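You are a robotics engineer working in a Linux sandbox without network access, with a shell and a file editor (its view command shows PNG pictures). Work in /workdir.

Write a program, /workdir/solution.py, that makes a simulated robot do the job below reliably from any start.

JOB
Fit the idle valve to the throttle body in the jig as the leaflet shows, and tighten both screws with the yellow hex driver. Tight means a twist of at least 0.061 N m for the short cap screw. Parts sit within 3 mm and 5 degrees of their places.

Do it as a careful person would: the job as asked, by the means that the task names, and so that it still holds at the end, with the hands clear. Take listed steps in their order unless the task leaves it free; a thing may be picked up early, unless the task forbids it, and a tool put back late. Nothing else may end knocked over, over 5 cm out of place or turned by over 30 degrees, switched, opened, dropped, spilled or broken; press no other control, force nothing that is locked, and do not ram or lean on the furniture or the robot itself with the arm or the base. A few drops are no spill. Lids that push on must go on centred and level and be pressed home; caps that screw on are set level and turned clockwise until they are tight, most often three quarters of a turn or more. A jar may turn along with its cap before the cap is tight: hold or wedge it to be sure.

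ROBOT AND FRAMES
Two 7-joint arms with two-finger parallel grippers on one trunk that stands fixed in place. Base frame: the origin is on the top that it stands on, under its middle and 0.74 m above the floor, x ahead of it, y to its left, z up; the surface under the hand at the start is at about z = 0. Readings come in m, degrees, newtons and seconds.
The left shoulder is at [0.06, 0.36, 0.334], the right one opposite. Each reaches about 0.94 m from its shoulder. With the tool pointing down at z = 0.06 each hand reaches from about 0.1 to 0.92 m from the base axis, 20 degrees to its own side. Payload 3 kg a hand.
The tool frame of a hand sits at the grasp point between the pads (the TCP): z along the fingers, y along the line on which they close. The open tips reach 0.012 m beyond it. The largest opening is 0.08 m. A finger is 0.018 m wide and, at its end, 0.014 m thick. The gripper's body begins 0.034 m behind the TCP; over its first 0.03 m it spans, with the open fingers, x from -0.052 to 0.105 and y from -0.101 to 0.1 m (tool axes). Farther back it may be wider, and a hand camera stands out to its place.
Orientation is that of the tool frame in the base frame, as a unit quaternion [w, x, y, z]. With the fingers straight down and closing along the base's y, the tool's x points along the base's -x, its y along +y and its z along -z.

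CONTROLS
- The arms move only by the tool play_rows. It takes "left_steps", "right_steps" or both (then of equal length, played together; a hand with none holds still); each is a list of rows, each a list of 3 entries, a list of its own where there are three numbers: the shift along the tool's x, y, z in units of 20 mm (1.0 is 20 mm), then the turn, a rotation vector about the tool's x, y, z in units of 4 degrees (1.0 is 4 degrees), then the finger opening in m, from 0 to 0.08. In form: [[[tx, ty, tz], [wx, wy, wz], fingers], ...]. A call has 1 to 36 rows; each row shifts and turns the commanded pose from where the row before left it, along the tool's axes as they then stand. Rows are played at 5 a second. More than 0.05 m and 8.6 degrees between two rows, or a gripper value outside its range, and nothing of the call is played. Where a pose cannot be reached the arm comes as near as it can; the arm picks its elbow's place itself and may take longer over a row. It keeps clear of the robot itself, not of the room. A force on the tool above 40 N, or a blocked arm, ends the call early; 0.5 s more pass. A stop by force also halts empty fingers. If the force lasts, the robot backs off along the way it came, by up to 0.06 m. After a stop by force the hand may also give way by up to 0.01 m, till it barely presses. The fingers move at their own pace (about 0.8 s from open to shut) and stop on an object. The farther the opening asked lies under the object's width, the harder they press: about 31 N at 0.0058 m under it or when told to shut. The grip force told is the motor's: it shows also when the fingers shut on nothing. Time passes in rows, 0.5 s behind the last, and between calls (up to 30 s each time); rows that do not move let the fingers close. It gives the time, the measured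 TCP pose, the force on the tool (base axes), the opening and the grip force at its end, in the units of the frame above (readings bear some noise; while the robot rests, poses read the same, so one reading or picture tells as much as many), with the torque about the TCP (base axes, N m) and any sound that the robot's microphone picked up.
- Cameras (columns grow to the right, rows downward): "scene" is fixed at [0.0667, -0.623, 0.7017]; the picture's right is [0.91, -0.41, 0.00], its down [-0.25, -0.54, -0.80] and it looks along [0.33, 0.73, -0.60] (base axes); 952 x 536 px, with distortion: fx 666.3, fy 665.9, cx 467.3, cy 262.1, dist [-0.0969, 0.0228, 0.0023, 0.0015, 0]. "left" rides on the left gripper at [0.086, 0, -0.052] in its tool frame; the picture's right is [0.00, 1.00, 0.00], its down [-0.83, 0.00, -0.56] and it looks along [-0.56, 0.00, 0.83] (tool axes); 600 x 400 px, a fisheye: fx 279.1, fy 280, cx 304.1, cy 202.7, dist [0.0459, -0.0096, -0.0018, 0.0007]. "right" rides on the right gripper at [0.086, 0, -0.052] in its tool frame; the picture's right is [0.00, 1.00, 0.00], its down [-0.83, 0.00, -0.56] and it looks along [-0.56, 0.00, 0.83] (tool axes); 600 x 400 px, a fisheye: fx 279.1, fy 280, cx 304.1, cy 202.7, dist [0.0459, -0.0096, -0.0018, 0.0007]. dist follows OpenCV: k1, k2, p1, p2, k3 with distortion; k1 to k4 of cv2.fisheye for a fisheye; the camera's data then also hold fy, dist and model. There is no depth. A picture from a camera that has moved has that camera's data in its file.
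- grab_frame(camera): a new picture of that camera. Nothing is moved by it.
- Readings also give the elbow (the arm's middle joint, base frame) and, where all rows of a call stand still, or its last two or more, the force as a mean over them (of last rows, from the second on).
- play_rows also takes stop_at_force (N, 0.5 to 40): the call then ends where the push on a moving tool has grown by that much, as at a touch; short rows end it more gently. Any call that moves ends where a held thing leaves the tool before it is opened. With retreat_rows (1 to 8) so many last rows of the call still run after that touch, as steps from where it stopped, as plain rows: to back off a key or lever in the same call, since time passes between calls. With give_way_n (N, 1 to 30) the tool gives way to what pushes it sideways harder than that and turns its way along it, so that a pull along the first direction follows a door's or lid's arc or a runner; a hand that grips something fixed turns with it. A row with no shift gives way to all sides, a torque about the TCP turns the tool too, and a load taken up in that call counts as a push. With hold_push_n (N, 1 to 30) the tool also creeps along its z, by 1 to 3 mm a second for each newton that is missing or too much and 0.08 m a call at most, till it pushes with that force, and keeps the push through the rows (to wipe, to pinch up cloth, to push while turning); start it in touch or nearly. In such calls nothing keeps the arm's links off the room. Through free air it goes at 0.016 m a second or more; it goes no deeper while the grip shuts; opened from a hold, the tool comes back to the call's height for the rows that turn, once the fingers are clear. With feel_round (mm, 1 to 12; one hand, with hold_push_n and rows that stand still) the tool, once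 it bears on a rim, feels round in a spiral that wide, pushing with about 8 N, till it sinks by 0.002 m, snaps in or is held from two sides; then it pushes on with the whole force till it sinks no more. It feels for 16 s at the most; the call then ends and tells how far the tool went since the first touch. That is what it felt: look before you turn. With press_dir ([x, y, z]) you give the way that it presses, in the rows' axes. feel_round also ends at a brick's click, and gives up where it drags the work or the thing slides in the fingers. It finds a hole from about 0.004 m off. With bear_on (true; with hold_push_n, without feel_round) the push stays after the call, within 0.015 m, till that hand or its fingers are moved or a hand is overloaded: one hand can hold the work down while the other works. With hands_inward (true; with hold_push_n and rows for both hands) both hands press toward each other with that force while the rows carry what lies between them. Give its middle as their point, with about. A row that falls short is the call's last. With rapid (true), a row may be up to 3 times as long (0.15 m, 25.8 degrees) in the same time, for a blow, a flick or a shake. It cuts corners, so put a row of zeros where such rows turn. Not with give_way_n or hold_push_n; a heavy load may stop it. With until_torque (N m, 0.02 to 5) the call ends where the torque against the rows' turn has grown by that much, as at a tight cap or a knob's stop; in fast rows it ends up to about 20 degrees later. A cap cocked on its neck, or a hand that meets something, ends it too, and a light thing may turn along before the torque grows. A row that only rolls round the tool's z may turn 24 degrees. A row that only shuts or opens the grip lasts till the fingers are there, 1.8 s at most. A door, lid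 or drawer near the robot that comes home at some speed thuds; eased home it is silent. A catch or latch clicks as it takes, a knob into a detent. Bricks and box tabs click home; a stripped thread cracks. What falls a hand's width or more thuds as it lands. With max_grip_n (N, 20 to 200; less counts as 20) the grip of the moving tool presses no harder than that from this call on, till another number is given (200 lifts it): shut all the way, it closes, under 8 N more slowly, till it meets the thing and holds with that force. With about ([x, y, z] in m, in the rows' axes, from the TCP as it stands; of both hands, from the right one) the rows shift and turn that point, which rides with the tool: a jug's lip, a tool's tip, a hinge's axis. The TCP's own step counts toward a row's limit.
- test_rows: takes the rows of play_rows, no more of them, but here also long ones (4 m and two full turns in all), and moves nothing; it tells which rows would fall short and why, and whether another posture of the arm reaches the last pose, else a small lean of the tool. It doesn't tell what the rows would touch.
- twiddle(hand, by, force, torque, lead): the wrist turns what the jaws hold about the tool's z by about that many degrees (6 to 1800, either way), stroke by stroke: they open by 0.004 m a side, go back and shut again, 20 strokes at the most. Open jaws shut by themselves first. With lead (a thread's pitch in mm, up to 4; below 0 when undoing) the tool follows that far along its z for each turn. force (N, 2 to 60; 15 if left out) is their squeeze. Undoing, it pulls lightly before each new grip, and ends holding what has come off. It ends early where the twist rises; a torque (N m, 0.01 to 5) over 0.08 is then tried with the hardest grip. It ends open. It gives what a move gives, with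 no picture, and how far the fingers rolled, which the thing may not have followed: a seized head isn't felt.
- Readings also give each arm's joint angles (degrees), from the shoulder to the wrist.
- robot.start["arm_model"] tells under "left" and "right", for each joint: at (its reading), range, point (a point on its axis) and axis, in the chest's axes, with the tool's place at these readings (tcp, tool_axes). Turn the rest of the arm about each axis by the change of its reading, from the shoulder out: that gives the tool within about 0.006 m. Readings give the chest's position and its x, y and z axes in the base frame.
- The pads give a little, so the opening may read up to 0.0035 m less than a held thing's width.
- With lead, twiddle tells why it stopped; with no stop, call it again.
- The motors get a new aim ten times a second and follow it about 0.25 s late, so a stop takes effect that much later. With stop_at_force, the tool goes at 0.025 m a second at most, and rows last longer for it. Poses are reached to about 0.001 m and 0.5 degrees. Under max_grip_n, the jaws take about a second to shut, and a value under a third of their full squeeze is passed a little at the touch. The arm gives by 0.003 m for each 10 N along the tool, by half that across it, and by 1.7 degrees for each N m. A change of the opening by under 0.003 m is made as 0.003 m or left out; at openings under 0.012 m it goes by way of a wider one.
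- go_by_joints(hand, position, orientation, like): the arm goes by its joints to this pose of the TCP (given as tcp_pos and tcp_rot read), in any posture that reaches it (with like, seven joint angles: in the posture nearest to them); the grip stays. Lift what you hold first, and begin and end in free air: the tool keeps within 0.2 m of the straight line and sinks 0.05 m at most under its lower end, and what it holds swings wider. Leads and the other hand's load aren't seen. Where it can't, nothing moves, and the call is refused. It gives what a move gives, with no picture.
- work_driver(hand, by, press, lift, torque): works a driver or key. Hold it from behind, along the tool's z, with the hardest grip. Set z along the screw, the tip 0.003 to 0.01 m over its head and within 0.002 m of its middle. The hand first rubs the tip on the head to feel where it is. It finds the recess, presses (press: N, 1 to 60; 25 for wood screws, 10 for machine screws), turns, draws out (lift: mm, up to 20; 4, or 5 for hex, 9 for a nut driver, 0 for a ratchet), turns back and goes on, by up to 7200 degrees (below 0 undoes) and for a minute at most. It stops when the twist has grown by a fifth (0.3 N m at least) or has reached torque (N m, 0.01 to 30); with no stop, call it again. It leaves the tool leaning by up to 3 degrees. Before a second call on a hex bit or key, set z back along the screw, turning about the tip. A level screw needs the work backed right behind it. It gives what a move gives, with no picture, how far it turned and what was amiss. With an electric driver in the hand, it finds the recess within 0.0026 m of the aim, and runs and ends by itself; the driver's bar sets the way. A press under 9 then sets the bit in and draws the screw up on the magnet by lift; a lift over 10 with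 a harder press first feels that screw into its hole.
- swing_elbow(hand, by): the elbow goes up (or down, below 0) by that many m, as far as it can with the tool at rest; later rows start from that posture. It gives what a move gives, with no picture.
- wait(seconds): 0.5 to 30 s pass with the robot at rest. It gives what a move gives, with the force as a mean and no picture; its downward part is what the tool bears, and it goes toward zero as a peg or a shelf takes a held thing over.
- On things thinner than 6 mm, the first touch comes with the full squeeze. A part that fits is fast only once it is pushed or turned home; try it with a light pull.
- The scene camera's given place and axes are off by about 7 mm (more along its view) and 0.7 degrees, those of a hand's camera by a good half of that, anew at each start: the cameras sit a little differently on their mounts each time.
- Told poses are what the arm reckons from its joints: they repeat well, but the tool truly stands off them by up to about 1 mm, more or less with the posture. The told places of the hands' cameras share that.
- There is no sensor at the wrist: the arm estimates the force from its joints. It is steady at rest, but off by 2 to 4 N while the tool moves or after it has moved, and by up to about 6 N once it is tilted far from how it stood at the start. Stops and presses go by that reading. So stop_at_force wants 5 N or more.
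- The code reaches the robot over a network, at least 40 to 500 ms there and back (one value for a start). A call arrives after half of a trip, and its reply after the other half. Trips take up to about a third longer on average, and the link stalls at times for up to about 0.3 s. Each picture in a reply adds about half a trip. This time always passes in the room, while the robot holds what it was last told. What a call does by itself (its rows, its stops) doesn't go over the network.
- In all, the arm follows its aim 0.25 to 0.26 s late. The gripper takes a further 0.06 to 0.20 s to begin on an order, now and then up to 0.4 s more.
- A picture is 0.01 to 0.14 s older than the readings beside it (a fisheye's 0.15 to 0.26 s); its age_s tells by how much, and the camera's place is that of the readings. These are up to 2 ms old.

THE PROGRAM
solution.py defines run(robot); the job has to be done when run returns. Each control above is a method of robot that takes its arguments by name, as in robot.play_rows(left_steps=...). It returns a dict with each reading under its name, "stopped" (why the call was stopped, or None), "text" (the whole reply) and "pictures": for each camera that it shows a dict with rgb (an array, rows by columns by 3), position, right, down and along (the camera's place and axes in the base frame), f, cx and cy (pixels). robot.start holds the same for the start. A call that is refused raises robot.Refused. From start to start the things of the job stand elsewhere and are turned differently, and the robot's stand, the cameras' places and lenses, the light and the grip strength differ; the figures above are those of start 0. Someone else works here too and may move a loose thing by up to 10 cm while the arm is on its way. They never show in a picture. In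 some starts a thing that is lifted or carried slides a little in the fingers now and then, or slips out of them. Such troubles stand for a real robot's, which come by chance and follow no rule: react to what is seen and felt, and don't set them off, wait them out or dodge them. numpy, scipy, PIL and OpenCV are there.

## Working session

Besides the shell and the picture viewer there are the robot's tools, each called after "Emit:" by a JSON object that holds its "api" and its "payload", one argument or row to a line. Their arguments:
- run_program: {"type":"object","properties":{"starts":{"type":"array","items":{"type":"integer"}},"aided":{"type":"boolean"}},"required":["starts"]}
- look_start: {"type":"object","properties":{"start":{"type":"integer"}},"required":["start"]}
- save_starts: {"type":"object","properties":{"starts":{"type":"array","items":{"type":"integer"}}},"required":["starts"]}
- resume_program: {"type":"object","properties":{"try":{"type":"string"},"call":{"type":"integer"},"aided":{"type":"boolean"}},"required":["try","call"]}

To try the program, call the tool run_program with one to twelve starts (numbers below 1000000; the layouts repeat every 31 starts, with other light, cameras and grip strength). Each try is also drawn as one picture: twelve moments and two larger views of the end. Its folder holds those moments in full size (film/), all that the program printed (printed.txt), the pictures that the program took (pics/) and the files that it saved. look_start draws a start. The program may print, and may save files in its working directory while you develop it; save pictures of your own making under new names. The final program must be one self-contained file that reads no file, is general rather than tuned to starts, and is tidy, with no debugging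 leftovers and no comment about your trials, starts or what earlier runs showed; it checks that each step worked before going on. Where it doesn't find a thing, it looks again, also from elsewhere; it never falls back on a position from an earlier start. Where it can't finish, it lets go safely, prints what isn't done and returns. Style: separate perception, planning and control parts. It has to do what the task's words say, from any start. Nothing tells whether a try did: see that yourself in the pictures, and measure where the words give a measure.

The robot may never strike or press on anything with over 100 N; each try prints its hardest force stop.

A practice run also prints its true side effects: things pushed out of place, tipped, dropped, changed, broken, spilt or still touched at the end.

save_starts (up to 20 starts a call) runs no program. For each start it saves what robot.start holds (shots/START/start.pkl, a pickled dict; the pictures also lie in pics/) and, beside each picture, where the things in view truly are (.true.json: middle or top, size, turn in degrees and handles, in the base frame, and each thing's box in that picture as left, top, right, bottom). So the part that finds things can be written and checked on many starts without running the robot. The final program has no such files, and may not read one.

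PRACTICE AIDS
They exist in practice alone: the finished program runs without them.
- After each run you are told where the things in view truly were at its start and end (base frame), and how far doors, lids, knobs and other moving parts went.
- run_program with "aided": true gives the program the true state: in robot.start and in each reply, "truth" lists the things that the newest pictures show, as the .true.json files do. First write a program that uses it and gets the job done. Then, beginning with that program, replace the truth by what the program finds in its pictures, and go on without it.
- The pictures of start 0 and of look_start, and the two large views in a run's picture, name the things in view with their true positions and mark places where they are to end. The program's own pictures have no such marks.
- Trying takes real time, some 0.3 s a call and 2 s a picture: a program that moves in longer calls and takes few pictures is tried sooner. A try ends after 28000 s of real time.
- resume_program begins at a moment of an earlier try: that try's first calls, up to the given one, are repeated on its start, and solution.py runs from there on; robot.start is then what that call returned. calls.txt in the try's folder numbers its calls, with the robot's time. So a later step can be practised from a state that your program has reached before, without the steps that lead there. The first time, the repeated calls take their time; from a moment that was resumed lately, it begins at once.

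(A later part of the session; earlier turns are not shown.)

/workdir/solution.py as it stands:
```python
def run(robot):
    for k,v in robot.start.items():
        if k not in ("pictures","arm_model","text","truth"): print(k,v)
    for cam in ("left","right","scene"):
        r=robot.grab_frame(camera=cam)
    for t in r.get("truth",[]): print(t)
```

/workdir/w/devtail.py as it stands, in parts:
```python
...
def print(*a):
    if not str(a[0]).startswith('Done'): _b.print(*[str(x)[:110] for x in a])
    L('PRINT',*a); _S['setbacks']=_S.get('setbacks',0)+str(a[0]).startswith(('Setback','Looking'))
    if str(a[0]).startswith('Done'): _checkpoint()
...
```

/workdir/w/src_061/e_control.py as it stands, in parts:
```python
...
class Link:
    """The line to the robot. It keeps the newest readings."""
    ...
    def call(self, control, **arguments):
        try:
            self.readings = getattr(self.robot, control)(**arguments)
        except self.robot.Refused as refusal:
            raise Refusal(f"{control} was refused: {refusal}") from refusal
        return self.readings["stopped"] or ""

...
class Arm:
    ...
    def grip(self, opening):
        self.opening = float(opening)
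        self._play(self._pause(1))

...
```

```bash
cd /workdir; sed -n 1,330p src/d_planning.py
```

```text
# ======================================================================================
# Planning: postures, collision checks and routes
# ======================================================================================

ROOM = 0.03             # clearances beyond this count alike
TRAVEL_MARGIN = 0.015
LIMIT_MARGINS = np.radians([7, 7, 7, 3, 7, 7, 7])
LIFT = 0.11             # how far above a part the hand begins to come straight down
KNEE = 0.04             # the last stretch of that way, which may slant
CARRY_HEIGHT = 0.165    # of a part's lower end, where it begins to come straight down
CARRY_STRIDE = 0.075    # the longest joint move of a hand that holds something
LEANING = 2.0           # the cost of a level hand against one that points down
RELEASE = 0.008         # by how much the fingers open to let go
DRAG = 0.03             # how far a part is drawn out of a corner
SHOVE = 0.0055          # how far the hand moves at a time to push a part toward the middle between its fingers


class Chain:
    """The kinematics and the bulk of one arm. Postures are joint angles in radians."""

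    EASY = np.radians([0, 10, 0, 120, 0, 65, -45])
    REST = np.radians([15, -55, -55, 135, -45, 95, -45])    # hand and shoulder are turned away from the other arm
    STRAIN = np.array([0.3, 0.6, 0.8, 0.2, 0.35, 0.4, 0.15])

    def __init__(self, model, chest):
        self.reference = np.radians(model["at"])
        self.low, self.high = np.radians(model["range"]).T + [LIMIT_MARGINS, -LIMIT_MARGINS]
        self.points = apply(chest, np.array(model["point"]))
        self.axes = unit(np.array(model["axis"]) @ chest[:3, :3].T)
        self.tool = chest @ frame(np.array(model["tool_axes"]).T, model["tcp"])
        self.generators = np.zeros((7, 4, 4))
        self.generators[:, :3, :3] = np.cross(np.eye(3), self.axes[:, None])
        self.generators[:, :3, 3] = np.cross(self.points, self.axes)
        self.limbs = self._limbs()
        self.shoulder = shoulder = self.points[1]
        self.pedestal = Thing("pedestal", [limb(shoulder * [1, 1, 0], shoulder - 0.015 * Z, 0.11)])
        self.failures = np.zeros((0, 7))    # postures that have led to nothing

    def _limbs(self):
        """Stretches of the arm: the joint that each rides on, its two ends and its radius."""
        shoulder, upper, elbow, wrist, flange = self.points[[1, 2, 3, 5, 6]]
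        back = self.axes[4] * np.sign(self.axes[4] @ (elbow - wrist))
        knuckle = flange + self.axes[6] * (self.axes[6] @ (wrist - flange))
        return [(0, shoulder - 0.1 * self.axes[1], shoulder + 0.1 * self.axes[1], 0.062),
                (2, (shoulder + upper) / 2, upper, 0.07),
                (2, elbow - 0.05 * self.axes[3], elbow + 0.05 * self.axes[3], 0.07),
                (4, wrist + 0.384 * back, wrist + 0.2 * back, 0.065),
                (4, wrist + 0.2 * back, wrist + 0.08 * back, 0.08),
                (4, wrist - 0.07 * self.axes[5], wrist + 0.07 * self.axes[5], 0.06),
                (5, wrist, knuckle + 0.03 * unit(knuckle - flange), 0.06),
                (5, knuckle, (knuckle + flange) / 2, 0.052)]

    def links(self, postures):
        """For each joint, how the link behind it has moved from the reference posture."""
        moved, links = np.eye(4), []
        for generator, change in zip(self.generators, (np.atleast_2d(postures) - self.reference).T):
            change = change[:, None, None]
            moved = moved @ (np.eye(4) + np.sin(change) * generator + (1 - np.cos(change)) * (generator @ generator))
            links.append(moved)
        return links

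    def tools(self, postures):
        return self.links(postures)[-1] @ self.tool

    def spheres(self, postures):
        """Centres (postures by spheres by 3) and radii of spheres that cover the arm."""
        links, shares = self.links(postures), np.linspace(0, 1, 4)[:, None]
        centres = [apply(links[joint], start + shares * (end - start)) for joint, start, end, _ in self.limbs]
        return np.concatenate(centres, 1), np.repeat([radius for *_, radius in self.limbs], len(shares))

    def body(self, posture):
        links = self.links(posture)
        return Thing("arm", [limb(*apply(links[joint][0], np.array([start, end])), radius)
                             for joint, start, end, radius in self.limbs])

    def solve(self, goals, seeds, rounds=40):
        """Postures near the seeds that reach the goals, and which of them do."""
        postures = seeds.copy()
        for step in range(rounds):
            links = self.links(postures)
            tools = links[-1] @ self.tool
            spin = np.cross(tools[:, :3, :3], goals[:, :3, :3], axis=1).sum(2) / 2
            size = np.linalg.norm(spin, axis=1, keepdims=True) + 1e-12
            cosine = ((tools[:, :3, :3] * goals[:, :3, :3]).sum((1, 2))[:, None] - 1) / 2
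            error = np.hstack([goals[:, :3, 3] - tools[:, :3, 3], 0.3 * spin / size * np.arctan2(size, cosine)])
            axes = np.stack([link[:, :3, :3] @ axis for link, axis in zip(links, self.axes)], 1)
            points = np.concatenate([apply(link, point[None]) for link, point in zip(links, self.points)], 1)
            jacobian = np.concatenate([np.cross(axes, tools[:, None, :3, 3] - points), 0.3 * axes], 2)
            ease = np.clip(np.minimum(postures - self.low, self.high - postures) / 0.3, 0.05, 1)[:, :, None]
            pull = (0.15 if step < rounds - 10 else 0) * (seeds - postures)[:, :, None]
            forward = jacobian.transpose(0, 2, 1)
            effort = np.linalg.solve(forward @ (ease * jacobian) + 3e-4 * np.eye(6), error[:, :, None] - forward @ pull)
            change = (pull + ease * jacobian @ effort)[:, :, 0]
            change /= np.maximum(1, np.abs(change).max(1, keepdims=True) / 0.35)
            postures = np.clip(postures + change, self.low, self.high)
        return postures, (np.linalg.norm(error, axis=1) < MM) & (postures[:, 3] > np.radians(35))

    def seeds(self, goal):
        """Postures to start from, with the elbow and the hand turned in different ways."""
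        outward = apply(goal, -0.2 * Z) - self.points[0]
        seeds = []
        for swing, roll in itertools.product((-90, -45, 0, 45, 90), (-105, 0, 105)):
            seed = self.EASY + np.radians([0, 0, swing, 0, 0, 0, roll])
            seed[0] = self.axes[0, 2] * np.arctan2(outward[1], outward[0]) - 0.8 * seed[2]
            seeds.append(seed)
        return seeds

    def strain(self, postures):
        spare = np.minimum(postures - self.low, self.high - postures)
        return (postures - self.EASY) ** 2 @ self.STRAIN + np.exp(-spare / 0.12).sum(-1) + 3 * self.failed(postures)

    def failed(self, postures):
        """About how often each posture, or one like it, has led to nothing."""
        return np.exp(-((postures[..., None, :] - self.failures) ** 2).sum(-1) / 0.5).sum(-1)

    def distrust(self, posture):
        self.failures = np.vstack([self.failures, posture])


@dataclass
class Hand:
    """What the planner has to know of an arm: its posture, its opening and what it holds."""
    side: str
    posture: np.ndarray
    opening: float
    load: Thing = None      # placed in the tool's frame


@dataclass
class Choice:
    """The option that was chosen: an arm's poses, and its posture at the first of them."""
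    side: str
    index: int
    poses: list
    posture: np.ndarray
    cost: float


def looking(eye, target, roll, rise=10, aside=0):
    """The tool's pose at which its camera, at eye, sees target so many degrees above and beside its axis."""
    return aligned(target - eye, eye, Y) @ turn(Z, roll) @ turn(Y, aside) @ turn(X, -rise) @ inverse(CAMERA)


@dataclass
class Seat:
    """Where a part is to go."""
    pose: np.ndarray            # the part's, when it is home
    mouth: float                # the height at which its lower end comes to the way in
    brim: float = -1.0          # the pads keep above this height; the part drops the rest of the way
    spins: range = range(0, 360, 15)
    entry: Thing = None         # a loose part with a hole that it has to go through first
    sink: float = 0.0           # how much deeper the part may be driven
    guided: bool = True         # it goes into or over something, and is not merely laid down
    cost: float = 0.0

    def release(self, grip):
        """The part's pose at which a hand that has it in this grip lets go."""
        pads = apply(self.pose @ inverse(grip), PAD)[:, 2].min()
        return raised(self.pose, max(0, self.brim + 1.2 * MM - pads))

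    def axis(self, height):
        """The point at which a part's lower end has to be at that height."""
        point = self.pose[:3, 3]
        if self.entry and height > self.mouth - 2 * MM:
            holes = apply(self.entry.pose, np.array([X, -X]) * POST_Y * MM)
            point = holes[np.linalg.norm(holes - point, axis=1).argmin()]
        return np.r_[point[:2], height]

    def holds(self, part):
        miss = part.pose[:3, 3] - self.pose[:3, 3]
        miss[2] -= np.clip(miss[2], -self.sink, 0)
        turned = min(angle(way * part.pose[:3, 0], self.pose[:3, 0]) for way in (1, -1))
        square = part.name != "plate" or turned < 5
        return np.linalg.norm(miss) < 2.2 * MM and angle(part.pose[:3, 2], Z) < 8 and square

    def home(self, part):
        """A part that this seat holds, turned as it was seen. The seat's own place is known better."""
        return part.at(aligned(Z, self.pose[:3, 3], part.pose[:3, 0]))


@dataclass
class Transfer:
    """How one arm takes a part to a seat."""
    grip: np.ndarray        # the part's pose in the tool's frame
    opening: float
    widths: tuple           # the least and the most that the opening may read once the part is held
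    pick: Choice
    seats: list
    cost: float
    way: tuple = (0, 0, 1)  # along which the hand draws back from the part
    aside: float = 0.0      # how far off the middle between the fingers the part lies


def backed(poses, ways, distance):
    """Poses drawn back by a distance: the first stretch along their ways, the rest straight up."""
    poses = np.array(poses)
    poses[..., :3, 3] += np.multiply(ways, np.minimum(distance, KNEE)) + Z * np.maximum(distance - KNEE, 0)
    return poses


def shoved(poses, asides):
    """Poses shifted level, so that a finger pushes a part that lies aside toward the middle."""
    poses = np.array(poses)
    ways = unit(poses[..., :3, 1] * [1, 1, 0])
    poses[..., :3, 3] -= ways * np.expand_dims(np.clip(asides, -SHOVE, SHOVE), -1)
    return poses


def eyes_round(target, distance, slant, bearings=()):
    """Places for a camera round a target, and how ill each fits the wish. Slant counts from the vertical."""
    eyes, costs = [], []
    for scale, tilt, way in itertools.product((1, 1.2, 1.5, 2), (-24, -12, 0, 12), range(0, 360, 20)):
        eyes.append(target + scale * distance * apply(turn(heading(way + 90), slant + tilt), Z))
        astray = min((angle(heading(way), heading(bearing)) for bearing in bearings), default=0)
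        costs.append(5 * np.log(scale) + (tilt / 20) ** 2 + (astray / 35) ** 2)
    return np.array(eyes), np.array(costs)


def stances(part, neck):
    """The part's pose spun in each way that lets the pads close level. Poses in one list share their grips."""
    if abs(part.pose[2, 2]) > 0.9 or len(neck.spins) == 2:
        return [[part.pose @ turn(Z, spin) for spin in neck.spins]]
    level = np.degrees(np.arctan2(part.pose[2, 1], part.pose[2, 0]))
    return [[part.pose @ turn(Z, level + spin)] for spin in (0, 180)]


def best_grip(pose, neck, lean, floor):
    """A part's pose in the tool's frame with the most of its neck between the pads, and what that grip lacks."""
    axes = turn(Y, 180 + lean)[:3, :3]
    axis, up = axes[:, 2], axes @ pose[2, :3]
    origins = (grid(np.arange(-16, 16.1, 0.5), [0], np.arange(-6, 22, 0.5)) - np.mean(neck.span) * axis) * MM
    line = origins[:, None] + np.linspace(*neck.span, 21)[:, None] * axis * MM
    depths = np.minimum(line - PAD.min(0), PAD.max(0) - line)[..., ::2].min(2) / MM
    length = np.ptp(neck.span)
    contact = ramp(depths, 0, 2.2).mean(1) * length / min(length, 11)
    pads = PAD - origins[:, None]
    bare = (pads @ axis).min(1) / MM
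    lack = (4 * (1 - contact.clip(0, 1)) + 0.3 * (1 - ramp(depths, 0, 9).mean(1)) + 0.8 * ramp(bare, *neck.bare[::-1])
            + 10 * np.abs(line[..., 0].mean(1)))
    lack[(contact < 0.4) | (bare < neck.bare[0]) | ((pads @ up).min(1) + pose[2, 3] < floor + 0.6 * MM)
         | (origins[:, 2] + neck.top * MM * axis[2] < -30.6 * MM)] = np.inf
    return frame(axes, origins[lack.argmin()]), lack.min()


def balance_point(part):
    """About where a part's weight is."""
    return apply(part.pose, 0.62 * part.bounds[1][2] * Z)


def pinches(part, floor, settings):
    """Tool poses that take a part between the pads at any angle, with their ways back, openings and what each lacks.

    A setting is spin, lean and roll of the hand and the slant of its way (degrees), its shift across
    and along the pads, and its rise above the deepest grip (mm).
    """
    poses = np.tile(np.eye(4), (len(settings), 1, 1))
    poses[:, :3, :3] = Rotation.from_euler("ZYX", settings[:, :3] + [0, 180, 0], degrees=True).as_matrix()
    ways = Rotation.from_euler("ZY", settings[:, [0, 3]], degrees=True).apply(Z)
    axes, middle = poses[:, :3, :3], balance_point(part)
    inner = np.column_stack([settings[:, 4:6] * MM, np.zeros(len(settings))])
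    extents = (part.shell(np.ptp(part.bounds, axis=0).max() / 8) - middle) @ axes[:, :, 1].T
    openings = (2 * np.abs(extents + inner[:, 1]).max(0) + 4 * MM).clip(0.013)
    sag = 9 * MM * np.abs(axes[:, 2, 0]) + (openings / 2 + 14 * MM) * np.abs(axes[:, 2, 1]) - 12 * MM * axes[:, 2, 2]
    inner[:, 2] = (middle[2] - floor - 0.6 * MM - sag - (inner * axes[:, 2]).sum(1)) / axes[:, 2, 2]
    inner[:, 2] = inner[:, 2].clip(0) + np.abs(settings[:, 6]) * MM
    poses[:, :3, 3] = middle - (axes @ inner[:, :, None])[:, :, 0]
    bite = np.minimum(inner - PAD.min(0), PAD.max(0) - inner)[:, ::2].min(1) / MM
    askew = np.abs(axes[:, :, 1] @ part.pose[:3, 2])
    lack = (3 * np.exp(0.8 - bite.clip(-3)) + (settings[:, 1] / 60) ** 2 + (settings[:, 3] / 90) ** 2
            + np.abs(settings[:, 5]) / 30 + np.sin(2 * np.arccos(askew.clip(0, 1))) + np.ptp(extents, axis=0) / 0.025)
    return poses, ways, openings, lack + 1000 * (openings - WIDE_OPEN).clip(0) + (np.abs(settings[:, 3]) - 75).clip(0)


def spare_seats(part, shoulder, bench, things, tool=None, spins=range(1)):
    """Places on the open table at which an arm can lay a part down the way up that it is, the best first.

    Where the tool that holds it reaches lower than the part, the part drops the rest of the way.
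    """
    spots = grid(np.arange(0.2, 0.62, 0.015), bench[1, 3] + np.arange(-0.46, 0.47, 0.015), [0])
    stretch = np.linalg.norm((spots - shoulder)[:, :2], axis=1)
    merits = -0.6 * np.linalg.norm(spots - part.middle, axis=1) - 2 * ramp(np.abs(stretch - 0.48), 0.15, 0.3)
    for height, wanted in ((0.008, 0.02), (0.008, 0.05), (0.08, 0.135)):      # for the part, the fingers and the palm
        room = np.min([thing.distance(spots + height * Z, wanted) for thing in things if thing is not TABLE], 0)
        merits += 1.5 * np.minimum(room / wanted, 1)
    bodies = [part] if tool is None else [part, PALM.at(raised(tool, -3 * MM)), fingers(0.05).at(tool)]
    centred = shift(-np.r_[part.middle[:2], min(body.corners[:, 2].min() for body in bodies) - 0.7 * MM]) @ part.pose
    seats = []
    for rank in range(4):
        spot = spots[merits.argmax()]
        merits[np.linalg.norm(spots - spot, axis=1) < 0.1] = -np.inf
        seats += [Seat(shift(spot) @ turn(Z, yaw) @ centred, 0.03, 0.0, spins, guided=False, cost=1.5 * rank)
                  for yaw in range(0, 360, 30)]
    return seats


class Planner:
    def __init__(self, start):
        chest = frame(np.array(start["chest axes"]).T, start["chest position"])
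        self.chains = {side: Chain(start["arm_model"][side], chest) for side in SIDES}
        self.random = np.random.default_rng(0)

    def bulk(self, hand):
        """An arm as things in the room."""
        chain = self.chains[hand.side]
        tool = chain.tools(hand.posture)[0]
        things = [chain.body(hand.posture), PALM.at(tool), fingers(round(hand.opening, 3)).at(tool)]
        return things + ([hand.load.at(tool @ hand.load.pose)] if hand.load else [])

    @staticmethod
    def _gap(points, radii, things):
        """For each row of points, the least room between the spheres round them and the things."""
        flat, radii = points.reshape(-1, 3), np.broadcast_to(radii, points.shape[:2])
        reach = ROOM + radii.max()
        low, high = np.array([(column.min() - reach, column.max() + reach) for column in flat.T]).T
        gaps = np.min([thing.distance(flat, reach) for thing in things if thing.nears(low, high)]
                      or [np.full(len(flat), reach)], 0)
        return np.minimum((gaps.reshape(radii.shape) - radii).min(1), ROOM)

    def hand_room(self, poses, openings, things, load=None, fine=True):
        """The clearance of a hand at each pose. The palm counts as 2 mm larger than it is."""
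        parts = [fingers(0).shell((4 if fine else 12) * MM), PALM.shell((9 if fine else 22) * MM),
                 load.shell(8 * MM) if load else np.zeros((0, 3))]
        points, kinds = np.vstack(parts), np.repeat(range(3), [len(part) for part in parts])
        spread = np.outer((kinds == 0) * np.sign(points[:, 1]) / 2, Y)
        poses, openings = np.asarray(poses), np.broadcast_to(openings, len(poses))[:, None, None]
        return np.concatenate([self._gap(apply(poses[k:k + 100], points + openings[k:k + 100] * spread),
                                         (kinds == 1) * 2 * MM, things) for k in range(0, len(poses), 100)])

    def arm_room(self, side, postures, things):
        """An arm's clearance. Only the other arm gets near its shoulder, and only its forearm near its pedestal."""
```

```bash
cd /workdir; cat build.sh; cat > w/rel.py <<'EOF'
def run(robot):
    link=Link(robot); arm=Arm(link,"right"); arm.opening=0.0
    def show(tag):
        r=robot.grab_frame(camera="left")
        print(tag,link.readings.get("heard"),np.round(link.readings["right_contact_force"],1),arm.gap,[(t['name'][:7],t['centre'],t['tilt'],t['yaw']) for t in r["truth"] if t['centre'][2]>0.05 and 'leaf' not in t['name'] or 'motor' in t['name']])
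    show("start")
    VARIANT
    show("after")
    arm.grip(OPEN)
    show("open")
    link.call("wait",seconds=1.0)
    show("waited")
EOF
mk(){ (cat src/[a-e]_*.py; sed "s/VARIANT/$1/; s/OPEN/$2/" w/rel.py) > solution.py; }; declare -f mk > w/mk.sh; mk "arm.move(raised(arm.aim,0.003),pace=0.001)" 0.016
```

```text
#!/bin/bash
# usage: build.sh [dev]
cd /workdir
python3 - "$@" <<'PY'
import sys
parts=[open(f'src/{n}.py').read().strip('\n') for n in ('a_geometry','b_models','c_perception','d_planning','e_control','f_job')]
s='\n\n\n'.join(parts)+'\n'
for extra in sys.argv[1:]: s+=open(f'w/{extra}tail.py').read()
open('solution.py','w').write(s); compile(s,'solution.py','exec'); print(len(s.splitlines()),'lines')
PY
```

Emit:
{"api": "resume_program", "payload": {
  "try": "061_start80",
  "call": 268,
  "aided": true
}}

```text
start 80: the program ran to its end; ended at 582 s after 7 calls; force stops 0; side effects: none; picture: runs/066_start80/film.png
truly, at the start (base frame, m): valve slide middle [0.229, 0.13, 0.012], turned -56.0 degrees; stepper motor middle [0.285, 0.047, 0.03], turned 52.0 degrees; retaining plate middle [0.291, 0.223, 0.016], turned -90.0 degrees; short cap screw middle [0.484, 0.083, 0.003], turned -102.0 degrees; short cap screw middle [0.202, -0.109, 0.003], turned -157.0 degrees; small hex driver middle [0.4, -0.235, 0.08], turned -90.0 degrees; idle valve leaflet middle [0.616, 0.049, 0.133], turned -92.0 degrees
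truly, at the end (base frame, m): stepper motor middle [0.36, 0.025, 0.117], turned 142.0 degrees; retaining plate middle [0.36, 0.025, 0.107], turned -89.0 degrees; short cap screw middle [0.484, 0.083, 0.003], turned -102.0 degrees; short cap screw middle [0.36, 0.001, 0.108], turned -50.0 degrees; idle valve leaflet middle [0.616, 0.049, 0.133], turned -92.0 degrees
start None [ 1.8 -1.5  0.6] 0.007 [('stepper', [0.36, 0.025, 0.117], 0, 142.0), ('retaini', [0.36, 0.026, 0.107], 0, -90.0), ('short c', [0.359, 0.003, 0.111], 13, -77.0)]
after None [ 1.6 -2.1 -1. ] 0.007 [('stepper', [0.36, 0.025, 0.117], 0, 142.0), ('retaini', [0.36, 0.026, 0.107], 0, -90.0), ('short c', [0.359, 0.003, 0.114], 13, -77.0)]
open None [ 1.6 -2.1 -1. ] 0.0164 [('stepper', [0.36, 0.025, 0.117], 0, 142.0), ('retaini', [0.36, 0.025, 0.107], 0, -89.0), ('short c', [0.36, 0.001, 0.108], 0, -50.0)]
waited None [ 1.6 -2.  -1. ] 0.0164 [('stepper', [0.36, 0.025, 0.117], 0, 142.0), ('retaini', [0.36, 0.025, 0.107], 0, -89.0), ('short c', [0.36, 0.001, 0.108], 0, -50.0)]
```

```bash
cd /workdir; . w/mk.sh; mk "pass" 0.016
```

```text
(no output)
```

Emit:
{"api": "resume_program", "payload": {
  "try": "061_start80",
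  "call": 268,
  "aided": true
}}

```text
start 80: the program ran to its end; ended at 580 s after 6 calls; force stops 0; side effects: none; picture: runs/067_start80/film.png
truly, at the start (base frame, m): valve slide middle [0.229, 0.13, 0.012], turned -56.0 degrees; stepper motor middle [0.285, 0.047, 0.03], turned 52.0 degrees; retaining plate middle [0.291, 0.223, 0.016], turned -90.0 degrees; short cap screw middle [0.484, 0.083, 0.003], turned -102.0 degrees; short cap screw middle [0.202, -0.109, 0.003], turned -157.0 degrees; small hex driver middle [0.4, -0.235, 0.08], turned -90.0 degrees; idle valve leaflet middle [0.616, 0.049, 0.133], turned -92.0 degrees
truly, at the end (base frame, m): stepper motor middle [0.36, 0.025, 0.117], turned 143.0 degrees; retaining plate middle [0.36, 0.025, 0.107], turned -89.0 degrees; short cap screw middle [0.484, 0.083, 0.003], turned -102.0 degrees; short cap screw middle [0.36, 0.001, 0.108], turned -44.0 degrees; idle valve leaflet middle [0.616, 0.049, 0.133], turned -92.0 degrees
start None [ 1.8 -1.5  0.6] 0.007 [('stepper', [0.36, 0.025, 0.117], 0, 142.0), ('retaini', [0.36, 0.026, 0.107], 0, -90.0), ('short c', [0.359, 0.003, 0.111], 13, -77.0)]
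after None [ 1.8 -1.5  0.6] 0.007 [('stepper', [0.36, 0.025, 0.117], 0, 142.0), ('retaini', [0.36, 0.026, 0.107], 0, -90.0), ('short c', [0.359, 0.003, 0.111], 13, -77.0)]
open None [ 1.8 -1.2  0.4] 0.0164 [('stepper', [0.36, 0.025, 0.117], 0, 143.0), ('retaini', [0.36, 0.025, 0.107], 0, -89.0), ('short c', [0.36, 0.001, 0.108], 0, -44.0)]
waited None [ 1.7 -1.2  0.4] 0.0164 [('stepper', [0.36, 0.025, 0.117], 0, 143.0), ('retaini', [0.36, 0.025, 0.107], 0, -89.0), ('short c', [0.36, 0.001, 0.108], 0, -44.0)]
```

```bash
cd /workdir; . w/mk.sh; mk "arm.move(raised(arm.aim,0.0015),pace=0.001)" 0.016
```

```text
(no output)
```

Emit:
{"api": "resume_program", "payload": {
  "try": "061_start80",
  "call": 268,
  "aided": true
}}

```text
start 80: the program ran to its end; ended at 581 s after 7 calls; force stops 0; side effects: none; picture: runs/068_start80/film.png
truly, at the start (base frame, m): valve slide middle [0.229, 0.13, 0.012], turned -56.0 degrees; stepper motor middle [0.285, 0.047, 0.03], turned 52.0 degrees; retaining plate middle [0.291, 0.223, 0.016], turned -90.0 degrees; short cap screw middle [0.484, 0.083, 0.003], turned -102.0 degrees; short cap screw middle [0.202, -0.109, 0.003], turned -157.0 degrees; small hex driver middle [0.4, -0.235, 0.08], turned -90.0 degrees; idle valve leaflet middle [0.616, 0.049, 0.133], turned -92.0 degrees
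truly, at the end (base frame, m): stepper motor middle [0.36, 0.025, 0.117], turned 143.0 degrees; retaining plate middle [0.36, 0.025, 0.107], turned -89.0 degrees; short cap screw middle [0.484, 0.083, 0.003], turned -102.0 degrees; short cap screw middle [0.36, 0.001, 0.108], turned -45.0 degrees; idle valve leaflet middle [0.616, 0.049, 0.133], turned -92.0 degrees
start None [ 1.8 -1.5  0.6] 0.007 [('stepper', [0.36, 0.025, 0.117], 0, 142.0), ('retaini', [0.36, 0.026, 0.107], 0, -90.0), ('short c', [0.359, 0.003, 0.111], 13, -77.0)]
after None [ 2.8 -2.2 -0.8] 0.007 [('stepper', [0.36, 0.025, 0.117], 0, 142.0), ('retaini', [0.36, 0.026, 0.107], 0, -90.0), ('short c', [0.359, 0.003, 0.112], 13, -77.0)]
open None [ 2.9 -2.2 -0.8] 0.0164 [('stepper', [0.36, 0.025, 0.117], 0, 143.0), ('retaini', [0.36, 0.025, 0.107], 0, -89.0), ('short c', [0.36, 0.001, 0.108], 0, -45.0)]
waited None [ 2.9 -2.1 -0.8] 0.0164 [('stepper', [0.36, 0.025, 0.117], 0, 143.0), ('retaini', [0.36, 0.025, 0.107], 0, -89.0), ('short c', [0.36, 0.001, 0.108], 0, -45.0)]
```

```bash
cd /workdir; . w/mk.sh; mk "arm.move(raised(arm.aim,0.0055),pace=0.001)" 0.016
```

```text
(no output)
```

Emit:
{"api": "resume_program", "payload": {
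  "try": "061_start80",
  "call": 268,
  "aided": true
}}

```text
start 80: the program ran to its end; ended at 582 s after 7 calls; force stops 0; side effects: none; picture: runs/069_start80/film.png
truly, at the start (base frame, m): valve slide middle [0.229, 0.13, 0.012], turned -56.0 degrees; stepper motor middle [0.285, 0.047, 0.03], turned 52.0 degrees; retaining plate middle [0.291, 0.223, 0.016], turned -90.0 degrees; short cap screw middle [0.484, 0.083, 0.003], turned -102.0 degrees; short cap screw middle [0.202, -0.109, 0.003], turned -157.0 degrees; small hex driver middle [0.4, -0.235, 0.08], turned -90.0 degrees; idle valve leaflet middle [0.616, 0.049, 0.133], turned -92.0 degrees
truly, at the end (base frame, m): stepper motor middle [0.36, 0.025, 0.117], turned 143.0 degrees; retaining plate middle [0.36, 0.025, 0.107], turned -91.0 degrees; short cap screw middle [0.484, 0.083, 0.003], turned -102.0 degrees; short cap screw middle [0.36, 0.001, 0.108], turned -35.0 degrees; idle valve leaflet middle [0.616, 0.049, 0.133], turned -92.0 degrees
start None [ 1.8 -1.5  0.6] 0.007 [('stepper', [0.36, 0.025, 0.117], 0, 142.0), ('retaini', [0.36, 0.026, 0.107], 0, -90.0), ('short c', [0.359, 0.003, 0.111], 13, -77.0)]
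after None [ 1.6 -2.  -1.7] 0.007 [('stepper', [0.36, 0.025, 0.117], 0, 142.0), ('retaini', [0.36, 0.026, 0.107], 0, -90.0), ('short c', [0.359, 0.003, 0.116], 13, -77.0)]
open None [ 1.5 -2.  -1.8] 0.0164 [('stepper', [0.36, 0.025, 0.117], 0, 143.0), ('retaini', [0.36, 0.025, 0.107], 0, -91.0), ('short c', [0.36, 0.001, 0.108], 0, -35.0)]
waited None [ 1.5 -2.1 -1.8] 0.0164 [('stepper', [0.36, 0.025, 0.117], 0, 143.0), ('retaini', [0.36, 0.025, 0.107], 0, -91.0), ('short c', [0.36, 0.001, 0.108], 0, -35.0)]
```

```bash
cd /workdir; cat > w/rel2.py <<'EOF'
def run(robot):
    link=Link(robot); arm=Arm(link,"right"); arm.opening=0.0
    VARIANT
    arm.grip(OPEN)
    print(link.readings.get("heard"))
EOF
cat > w/mk.sh <<'EOF'
mk(){ (cat src/[a-e]_*.py; sed "s/VARIANT/$1/; s/OPEN/$2/" w/rel2.py) > solution.py; }
EOF
. w/mk.sh; mk "pass" 0.016
```

```text
(no output)
```

Emit:
{"api": "resume_program", "payload": {
  "try": "061_start80",
  "call": 268
}}

```text
start 80: the program ran to its end; ended at 577 s after 1 calls; force stops 0; side effects: idle screw2 on the floor; picture: runs/070_start80/film.png
truly, at the start (base frame, m): valve slide middle [0.229, 0.13, 0.012], turned -56.0 degrees; stepper motor middle [0.285, 0.047, 0.03], turned 52.0 degrees; retaining plate middle [0.291, 0.223, 0.016], turned -90.0 degrees; short cap screw middle [0.484, 0.083, 0.003], turned -102.0 degrees; short cap screw middle [0.202, -0.109, 0.003], turned -157.0 degrees; small hex driver middle [0.4, -0.235, 0.08], turned -90.0 degrees; idle valve leaflet middle [0.616, 0.049, 0.133], turned -92.0 degrees
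truly, at the end (base frame, m): valve slide middle [0.36, 0.025, 0.082], turned -97.0 degrees; stepper motor middle [0.353, 0.15, 0.014], turned -21.0 degrees; retaining plate middle [0.286, 0.166, 0.004], turned 96.0 degrees; short cap screw middle [0.484, 0.083, 0.003], turned -102.0 degrees; short cap screw middle [-0.099, 0.558, -0.121], turned 28.0 degrees; idle valve leaflet middle [0.616, 0.049, 0.133], turned -92.0 degrees
thud, thud
```

```bash
cd /workdir; . w/mk.sh; mk "link.call('wait',seconds=0.7)" 0.016
```

```text
(no output)
```

Emit:
{"api": "resume_program", "payload": {
  "try": "061_start80",
  "call": 268
}}

```text
start 80: the program ran to its end; ended at 578 s after 2 calls; force stops 0; side effects: none; picture: runs/071_start80/film.png
truly, at the start (base frame, m): valve slide middle [0.229, 0.13, 0.012], turned -56.0 degrees; stepper motor middle [0.285, 0.047, 0.03], turned 52.0 degrees; retaining plate middle [0.291, 0.223, 0.016], turned -90.0 degrees; short cap screw middle [0.484, 0.083, 0.003], turned -102.0 degrees; short cap screw middle [0.202, -0.109, 0.003], turned -157.0 degrees; small hex driver middle [0.4, -0.235, 0.08], turned -90.0 degrees; idle valve leaflet middle [0.616, 0.049, 0.133], turned -92.0 degrees
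truly, at the end (base frame, m): stepper motor middle [0.36, 0.025, 0.117], turned 142.0 degrees; retaining plate middle [0.36, 0.025, 0.107], turned -89.0 degrees; short cap screw middle [0.484, 0.083, 0.003], turned -102.0 degrees; short cap screw middle [0.36, 0.001, 0.108], turned -86.0 degrees; idle valve leaflet middle [0.616, 0.049, 0.133], turned -92.0 degrees
None
```

```bash
cd /workdir; . w/mk.sh; mk "link.call('wait',seconds=1.3)" 0.0161
```

```text
(no output)
```

Emit:
{"api": "resume_program", "payload": {
  "try": "061_start80",
  "call": 268
}}

```text
start 80: the program ran to its end; ended at 579 s after 2 calls; force stops 0; side effects: none; picture: runs/072_start80/film.png
truly, at the start (base frame, m): valve slide middle [0.229, 0.13, 0.012], turned -56.0 degrees; stepper motor middle [0.285, 0.047, 0.03], turned 52.0 degrees; retaining plate middle [0.291, 0.223, 0.016], turned -90.0 degrees; short cap screw middle [0.484, 0.083, 0.003], turned -102.0 degrees; short cap screw middle [0.202, -0.109, 0.003], turned -157.0 degrees; small hex driver middle [0.4, -0.235, 0.08], turned -90.0 degrees; idle valve leaflet middle [0.616, 0.049, 0.133], turned -92.0 degrees
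truly, at the end (base frame, m): stepper motor middle [0.36, 0.025, 0.117], turned 143.0 degrees; retaining plate middle [0.36, 0.025, 0.107], turned -89.0 degrees; short cap screw middle [0.484, 0.083, 0.003], turned -102.0 degrees; short cap screw middle [0.36, 0.001, 0.108], turned -73.0 degrees; idle valve leaflet middle [0.616, 0.049, 0.133], turned -92.0 degrees
None
```

```bash
cd /workdir; . w/mk.sh; mk "link.call('wait',seconds=2.1)" 0.0159
```

```text
(no output)
```

Emit:
{"api": "resume_program", "payload": {
  "try": "061_start80",
  "call": 268
}}

```text
start 80: the program ran to its end; ended at 580 s after 2 calls; force stops 0; side effects: none; picture: runs/073_start80/film.png
truly, at the start (base frame, m): valve slide middle [0.229, 0.13, 0.012], turned -56.0 degrees; stepper motor middle [0.285, 0.047, 0.03], turned 52.0 degrees; retaining plate middle [0.291, 0.223, 0.016], turned -90.0 degrees; short cap screw middle [0.484, 0.083, 0.003], turned -102.0 degrees; short cap screw middle [0.202, -0.109, 0.003], turned -157.0 degrees; small hex driver middle [0.4, -0.235, 0.08], turned -90.0 degrees; idle valve leaflet middle [0.616, 0.049, 0.133], turned -92.0 degrees
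truly, at the end (base frame, m): stepper motor middle [0.36, 0.025, 0.117], turned 107.0 degrees; retaining plate middle [0.36, 0.026, 0.107], turned -155.0 degrees; short cap screw middle [0.484, 0.083, 0.003], turned -102.0 degrees; short cap screw middle [0.198, 0.304, 0.004], turned -116.0 degrees; idle valve leaflet middle [0.616, 0.049, 0.133], turned -92.0 degrees
thud
```

```bash
cd /workdir; . w/mk.sh; mk "arm.move(raised(arm.aim,0.004),pace=0.002);link.call('wait',seconds=0.6)" 0.016
```

```text
(no output)
```

Emit:
{"api": "resume_program", "payload": {
  "try": "061_start80",
  "call": 268
}}

```text
start 80: the program ran to its end; ended at 580 s after 3 calls; force stops 0; side effects: none; picture: runs/074_start80/film.png
truly, at the start (base frame, m): valve slide middle [0.229, 0.13, 0.012], turned -56.0 degrees; stepper motor middle [0.285, 0.047, 0.03], turned 52.0 degrees; retaining plate middle [0.291, 0.223, 0.016], turned -90.0 degrees; short cap screw middle [0.484, 0.083, 0.003], turned -102.0 degrees; short cap screw middle [0.202, -0.109, 0.003], turned -157.0 degrees; small hex driver middle [0.4, -0.235, 0.08], turned -90.0 degrees; idle valve leaflet middle [0.616, 0.049, 0.133], turned -92.0 degrees
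truly, at the end (base frame, m): stepper motor middle [0.36, 0.025, 0.117], turned 142.0 degrees; retaining plate middle [0.36, 0.025, 0.107], turned -90.0 degrees; short cap screw middle [0.484, 0.083, 0.003], turned -102.0 degrees; short cap screw middle [0.36, 0.001, 0.108], turned -90.0 degrees; idle valve leaflet middle [0.616, 0.049, 0.133], turned -92.0 degrees
None
```

```bash
cd /workdir; . w/mk.sh; mk "arm.move(raised(arm.aim,0.004),pace=0.002)" 0.016
```

```text
(no output)
```

Emit:
{"api": "resume_program", "payload": {
  "try": "061_start80",
  "call": 268
}}

```text
start 80: the program ran to its end; ended at 578 s after 2 calls; force stops 0; side effects: none; picture: runs/075_start80/film.png
truly, at the start (base frame, m): valve slide middle [0.229, 0.13, 0.012], turned -56.0 degrees; stepper motor middle [0.285, 0.047, 0.03], turned 52.0 degrees; retaining plate middle [0.291, 0.223, 0.016], turned -90.0 degrees; short cap screw middle [0.484, 0.083, 0.003], turned -102.0 degrees; short cap screw middle [0.202, -0.109, 0.003], turned -157.0 degrees; small hex driver middle [0.4, -0.235, 0.08], turned -90.0 degrees; idle valve leaflet middle [0.616, 0.049, 0.133], turned -92.0 degrees
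truly, at the end (base frame, m): stepper motor middle [0.36, 0.025, 0.117], turned 143.0 degrees; retaining plate middle [0.36, 0.025, 0.107], turned -89.0 degrees; short cap screw middle [0.484, 0.083, 0.003], turned -102.0 degrees; short cap screw middle [0.36, 0.001, 0.108], turned -84.0 degrees; idle valve leaflet middle [0.616, 0.049, 0.133], turned -92.0 degrees
None
```

```bash
cd /workdir; . w/mk.sh; mk "arm.move(raised(arm.aim,0.0035),pace=0.002)" 0.0158
```

```text
(no output)
```

Emit:
{"api": "resume_program", "payload": {
  "try": "061_start80",
  "call": 268
}}

```text
start 80: the program ran to its end; ended at 578 s after 2 calls; force stops 0; side effects: none; picture: runs/076_start80/film.png
truly, at the start (base frame, m): valve slide middle [0.229, 0.13, 0.012], turned -56.0 degrees; stepper motor middle [0.285, 0.047, 0.03], turned 52.0 degrees; retaining plate middle [0.291, 0.223, 0.016], turned -90.0 degrees; short cap screw middle [0.484, 0.083, 0.003], turned -102.0 degrees; short cap screw middle [0.202, -0.109, 0.003], turned -157.0 degrees; small hex driver middle [0.4, -0.235, 0.08], turned -90.0 degrees; idle valve leaflet middle [0.616, 0.049, 0.133], turned -92.0 degrees
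truly, at the end (base frame, m): stepper motor middle [0.36, 0.025, 0.117], turned 142.0 degrees; retaining plate middle [0.36, 0.025, 0.107], turned -89.0 degrees; short cap screw middle [0.484, 0.083, 0.003], turned -102.0 degrees; short cap screw middle [0.36, 0.001, 0.108], turned -85.0 degrees; idle valve leaflet middle [0.616, 0.049, 0.133], turned -92.0 degrees
None
```

```bash
cd /workdir; . w/mk.sh; mk "arm.move(raised(arm.aim,0.0045),pace=0.002)" 0.0162
```

```text
(no output)
```

Emit:
{"api": "resume_program", "payload": {
  "try": "061_start80",
  "call": 268
}}

```text
start 80: the program ran to its end; ended at 578 s after 2 calls; force stops 0; side effects: none; picture: runs/077_start80/film.png
truly, at the start (base frame, m): valve slide middle [0.229, 0.13, 0.012], turned -56.0 degrees; stepper motor middle [0.285, 0.047, 0.03], turned 52.0 degrees; retaining plate middle [0.291, 0.223, 0.016], turned -90.0 degrees; short cap screw middle [0.484, 0.083, 0.003], turned -102.0 degrees; short cap screw middle [0.202, -0.109, 0.003], turned -157.0 degrees; small hex driver middle [0.4, -0.235, 0.08], turned -90.0 degrees; idle valve leaflet middle [0.616, 0.049, 0.133], turned -92.0 degrees
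truly, at the end (base frame, m): stepper motor middle [0.36, 0.025, 0.117], turned 143.0 degrees; retaining plate middle [0.36, 0.025, 0.107], turned -89.0 degrees; short cap screw middle [0.484, 0.083, 0.003], turned -102.0 degrees; short cap screw middle [0.36, 0.001, 0.108], turned -58.0 degrees; idle valve leaflet middle [0.616, 0.049, 0.133], turned -92.0 degrees
None
```

```bash
cd /workdir; . w/mk.sh; mk "arm.move(raised(arm.aim,0.005),pace=0.002)" 0.016
```

```text
(no output)
```

Emit:
{"api": "resume_program", "payload": {
  "try": "061_start80",
  "call": 268
}}

```text
start 80: the program ran to its end; ended at 578 s after 2 calls; force stops 0; side effects: idle screw2 on the floor; picture: runs/078_start80/film.png
truly, at the start (base frame, m): valve slide middle [0.229, 0.13, 0.012], turned -56.0 degrees; stepper motor middle [0.285, 0.047, 0.03], turned 52.0 degrees; retaining plate middle [0.291, 0.223, 0.016], turned -90.0 degrees; short cap screw middle [0.484, 0.083, 0.003], turned -102.0 degrees; short cap screw middle [0.202, -0.109, 0.003], turned -157.0 degrees; small hex driver middle [0.4, -0.235, 0.08], turned -90.0 degrees; idle valve leaflet middle [0.616, 0.049, 0.133], turned -92.0 degrees
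truly, at the end (base frame, m): stepper motor middle [0.36, 0.025, 0.117], turned 151.0 degrees; retaining plate middle [0.359, 0.026, 0.107], turned 50.0 degrees; short cap screw middle [0.484, 0.083, 0.003], turned -102.0 degrees; short cap screw middle [-0.535, -0.134, -0.122], turned 145.0 degrees; idle valve leaflet middle [0.616, 0.049, 0.133], turned -92.0 degrees
thud
```

```bash
cd /workdir; . w/mk.sh; mk "arm.move(raised(arm.aim,0.003),pace=0.002)" 0.016
```

```text
(no output)
```

Emit:
{"api": "resume_program", "payload": {
  "try": "061_start80",
  "call": 268
}}

```text
start 80: the program ran to its end; ended at 578 s after 2 calls; force stops 0; side effects: none; picture: runs/079_start80/film.png
truly, at the start (base frame, m): valve slide middle [0.229, 0.13, 0.012], turned -56.0 degrees; stepper motor middle [0.285, 0.047, 0.03], turned 52.0 degrees; retaining plate middle [0.291, 0.223, 0.016], turned -90.0 degrees; short cap screw middle [0.484, 0.083, 0.003], turned -102.0 degrees; short cap screw middle [0.202, -0.109, 0.003], turned -157.0 degrees; small hex driver middle [0.4, -0.235, 0.08], turned -90.0 degrees; idle valve leaflet middle [0.616, 0.049, 0.133], turned -92.0 degrees
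truly, at the end (base frame, m): stepper motor middle [0.36, 0.025, 0.117], turned 142.0 degrees; retaining plate middle [0.36, 0.025, 0.107], turned -89.0 degrees; short cap screw middle [0.484, 0.083, 0.003], turned -102.0 degrees; short cap screw middle [0.36, 0.001, 0.108], turned -80.0 degrees; idle valve leaflet middle [0.616, 0.049, 0.133], turned -92.0 degrees
None
```

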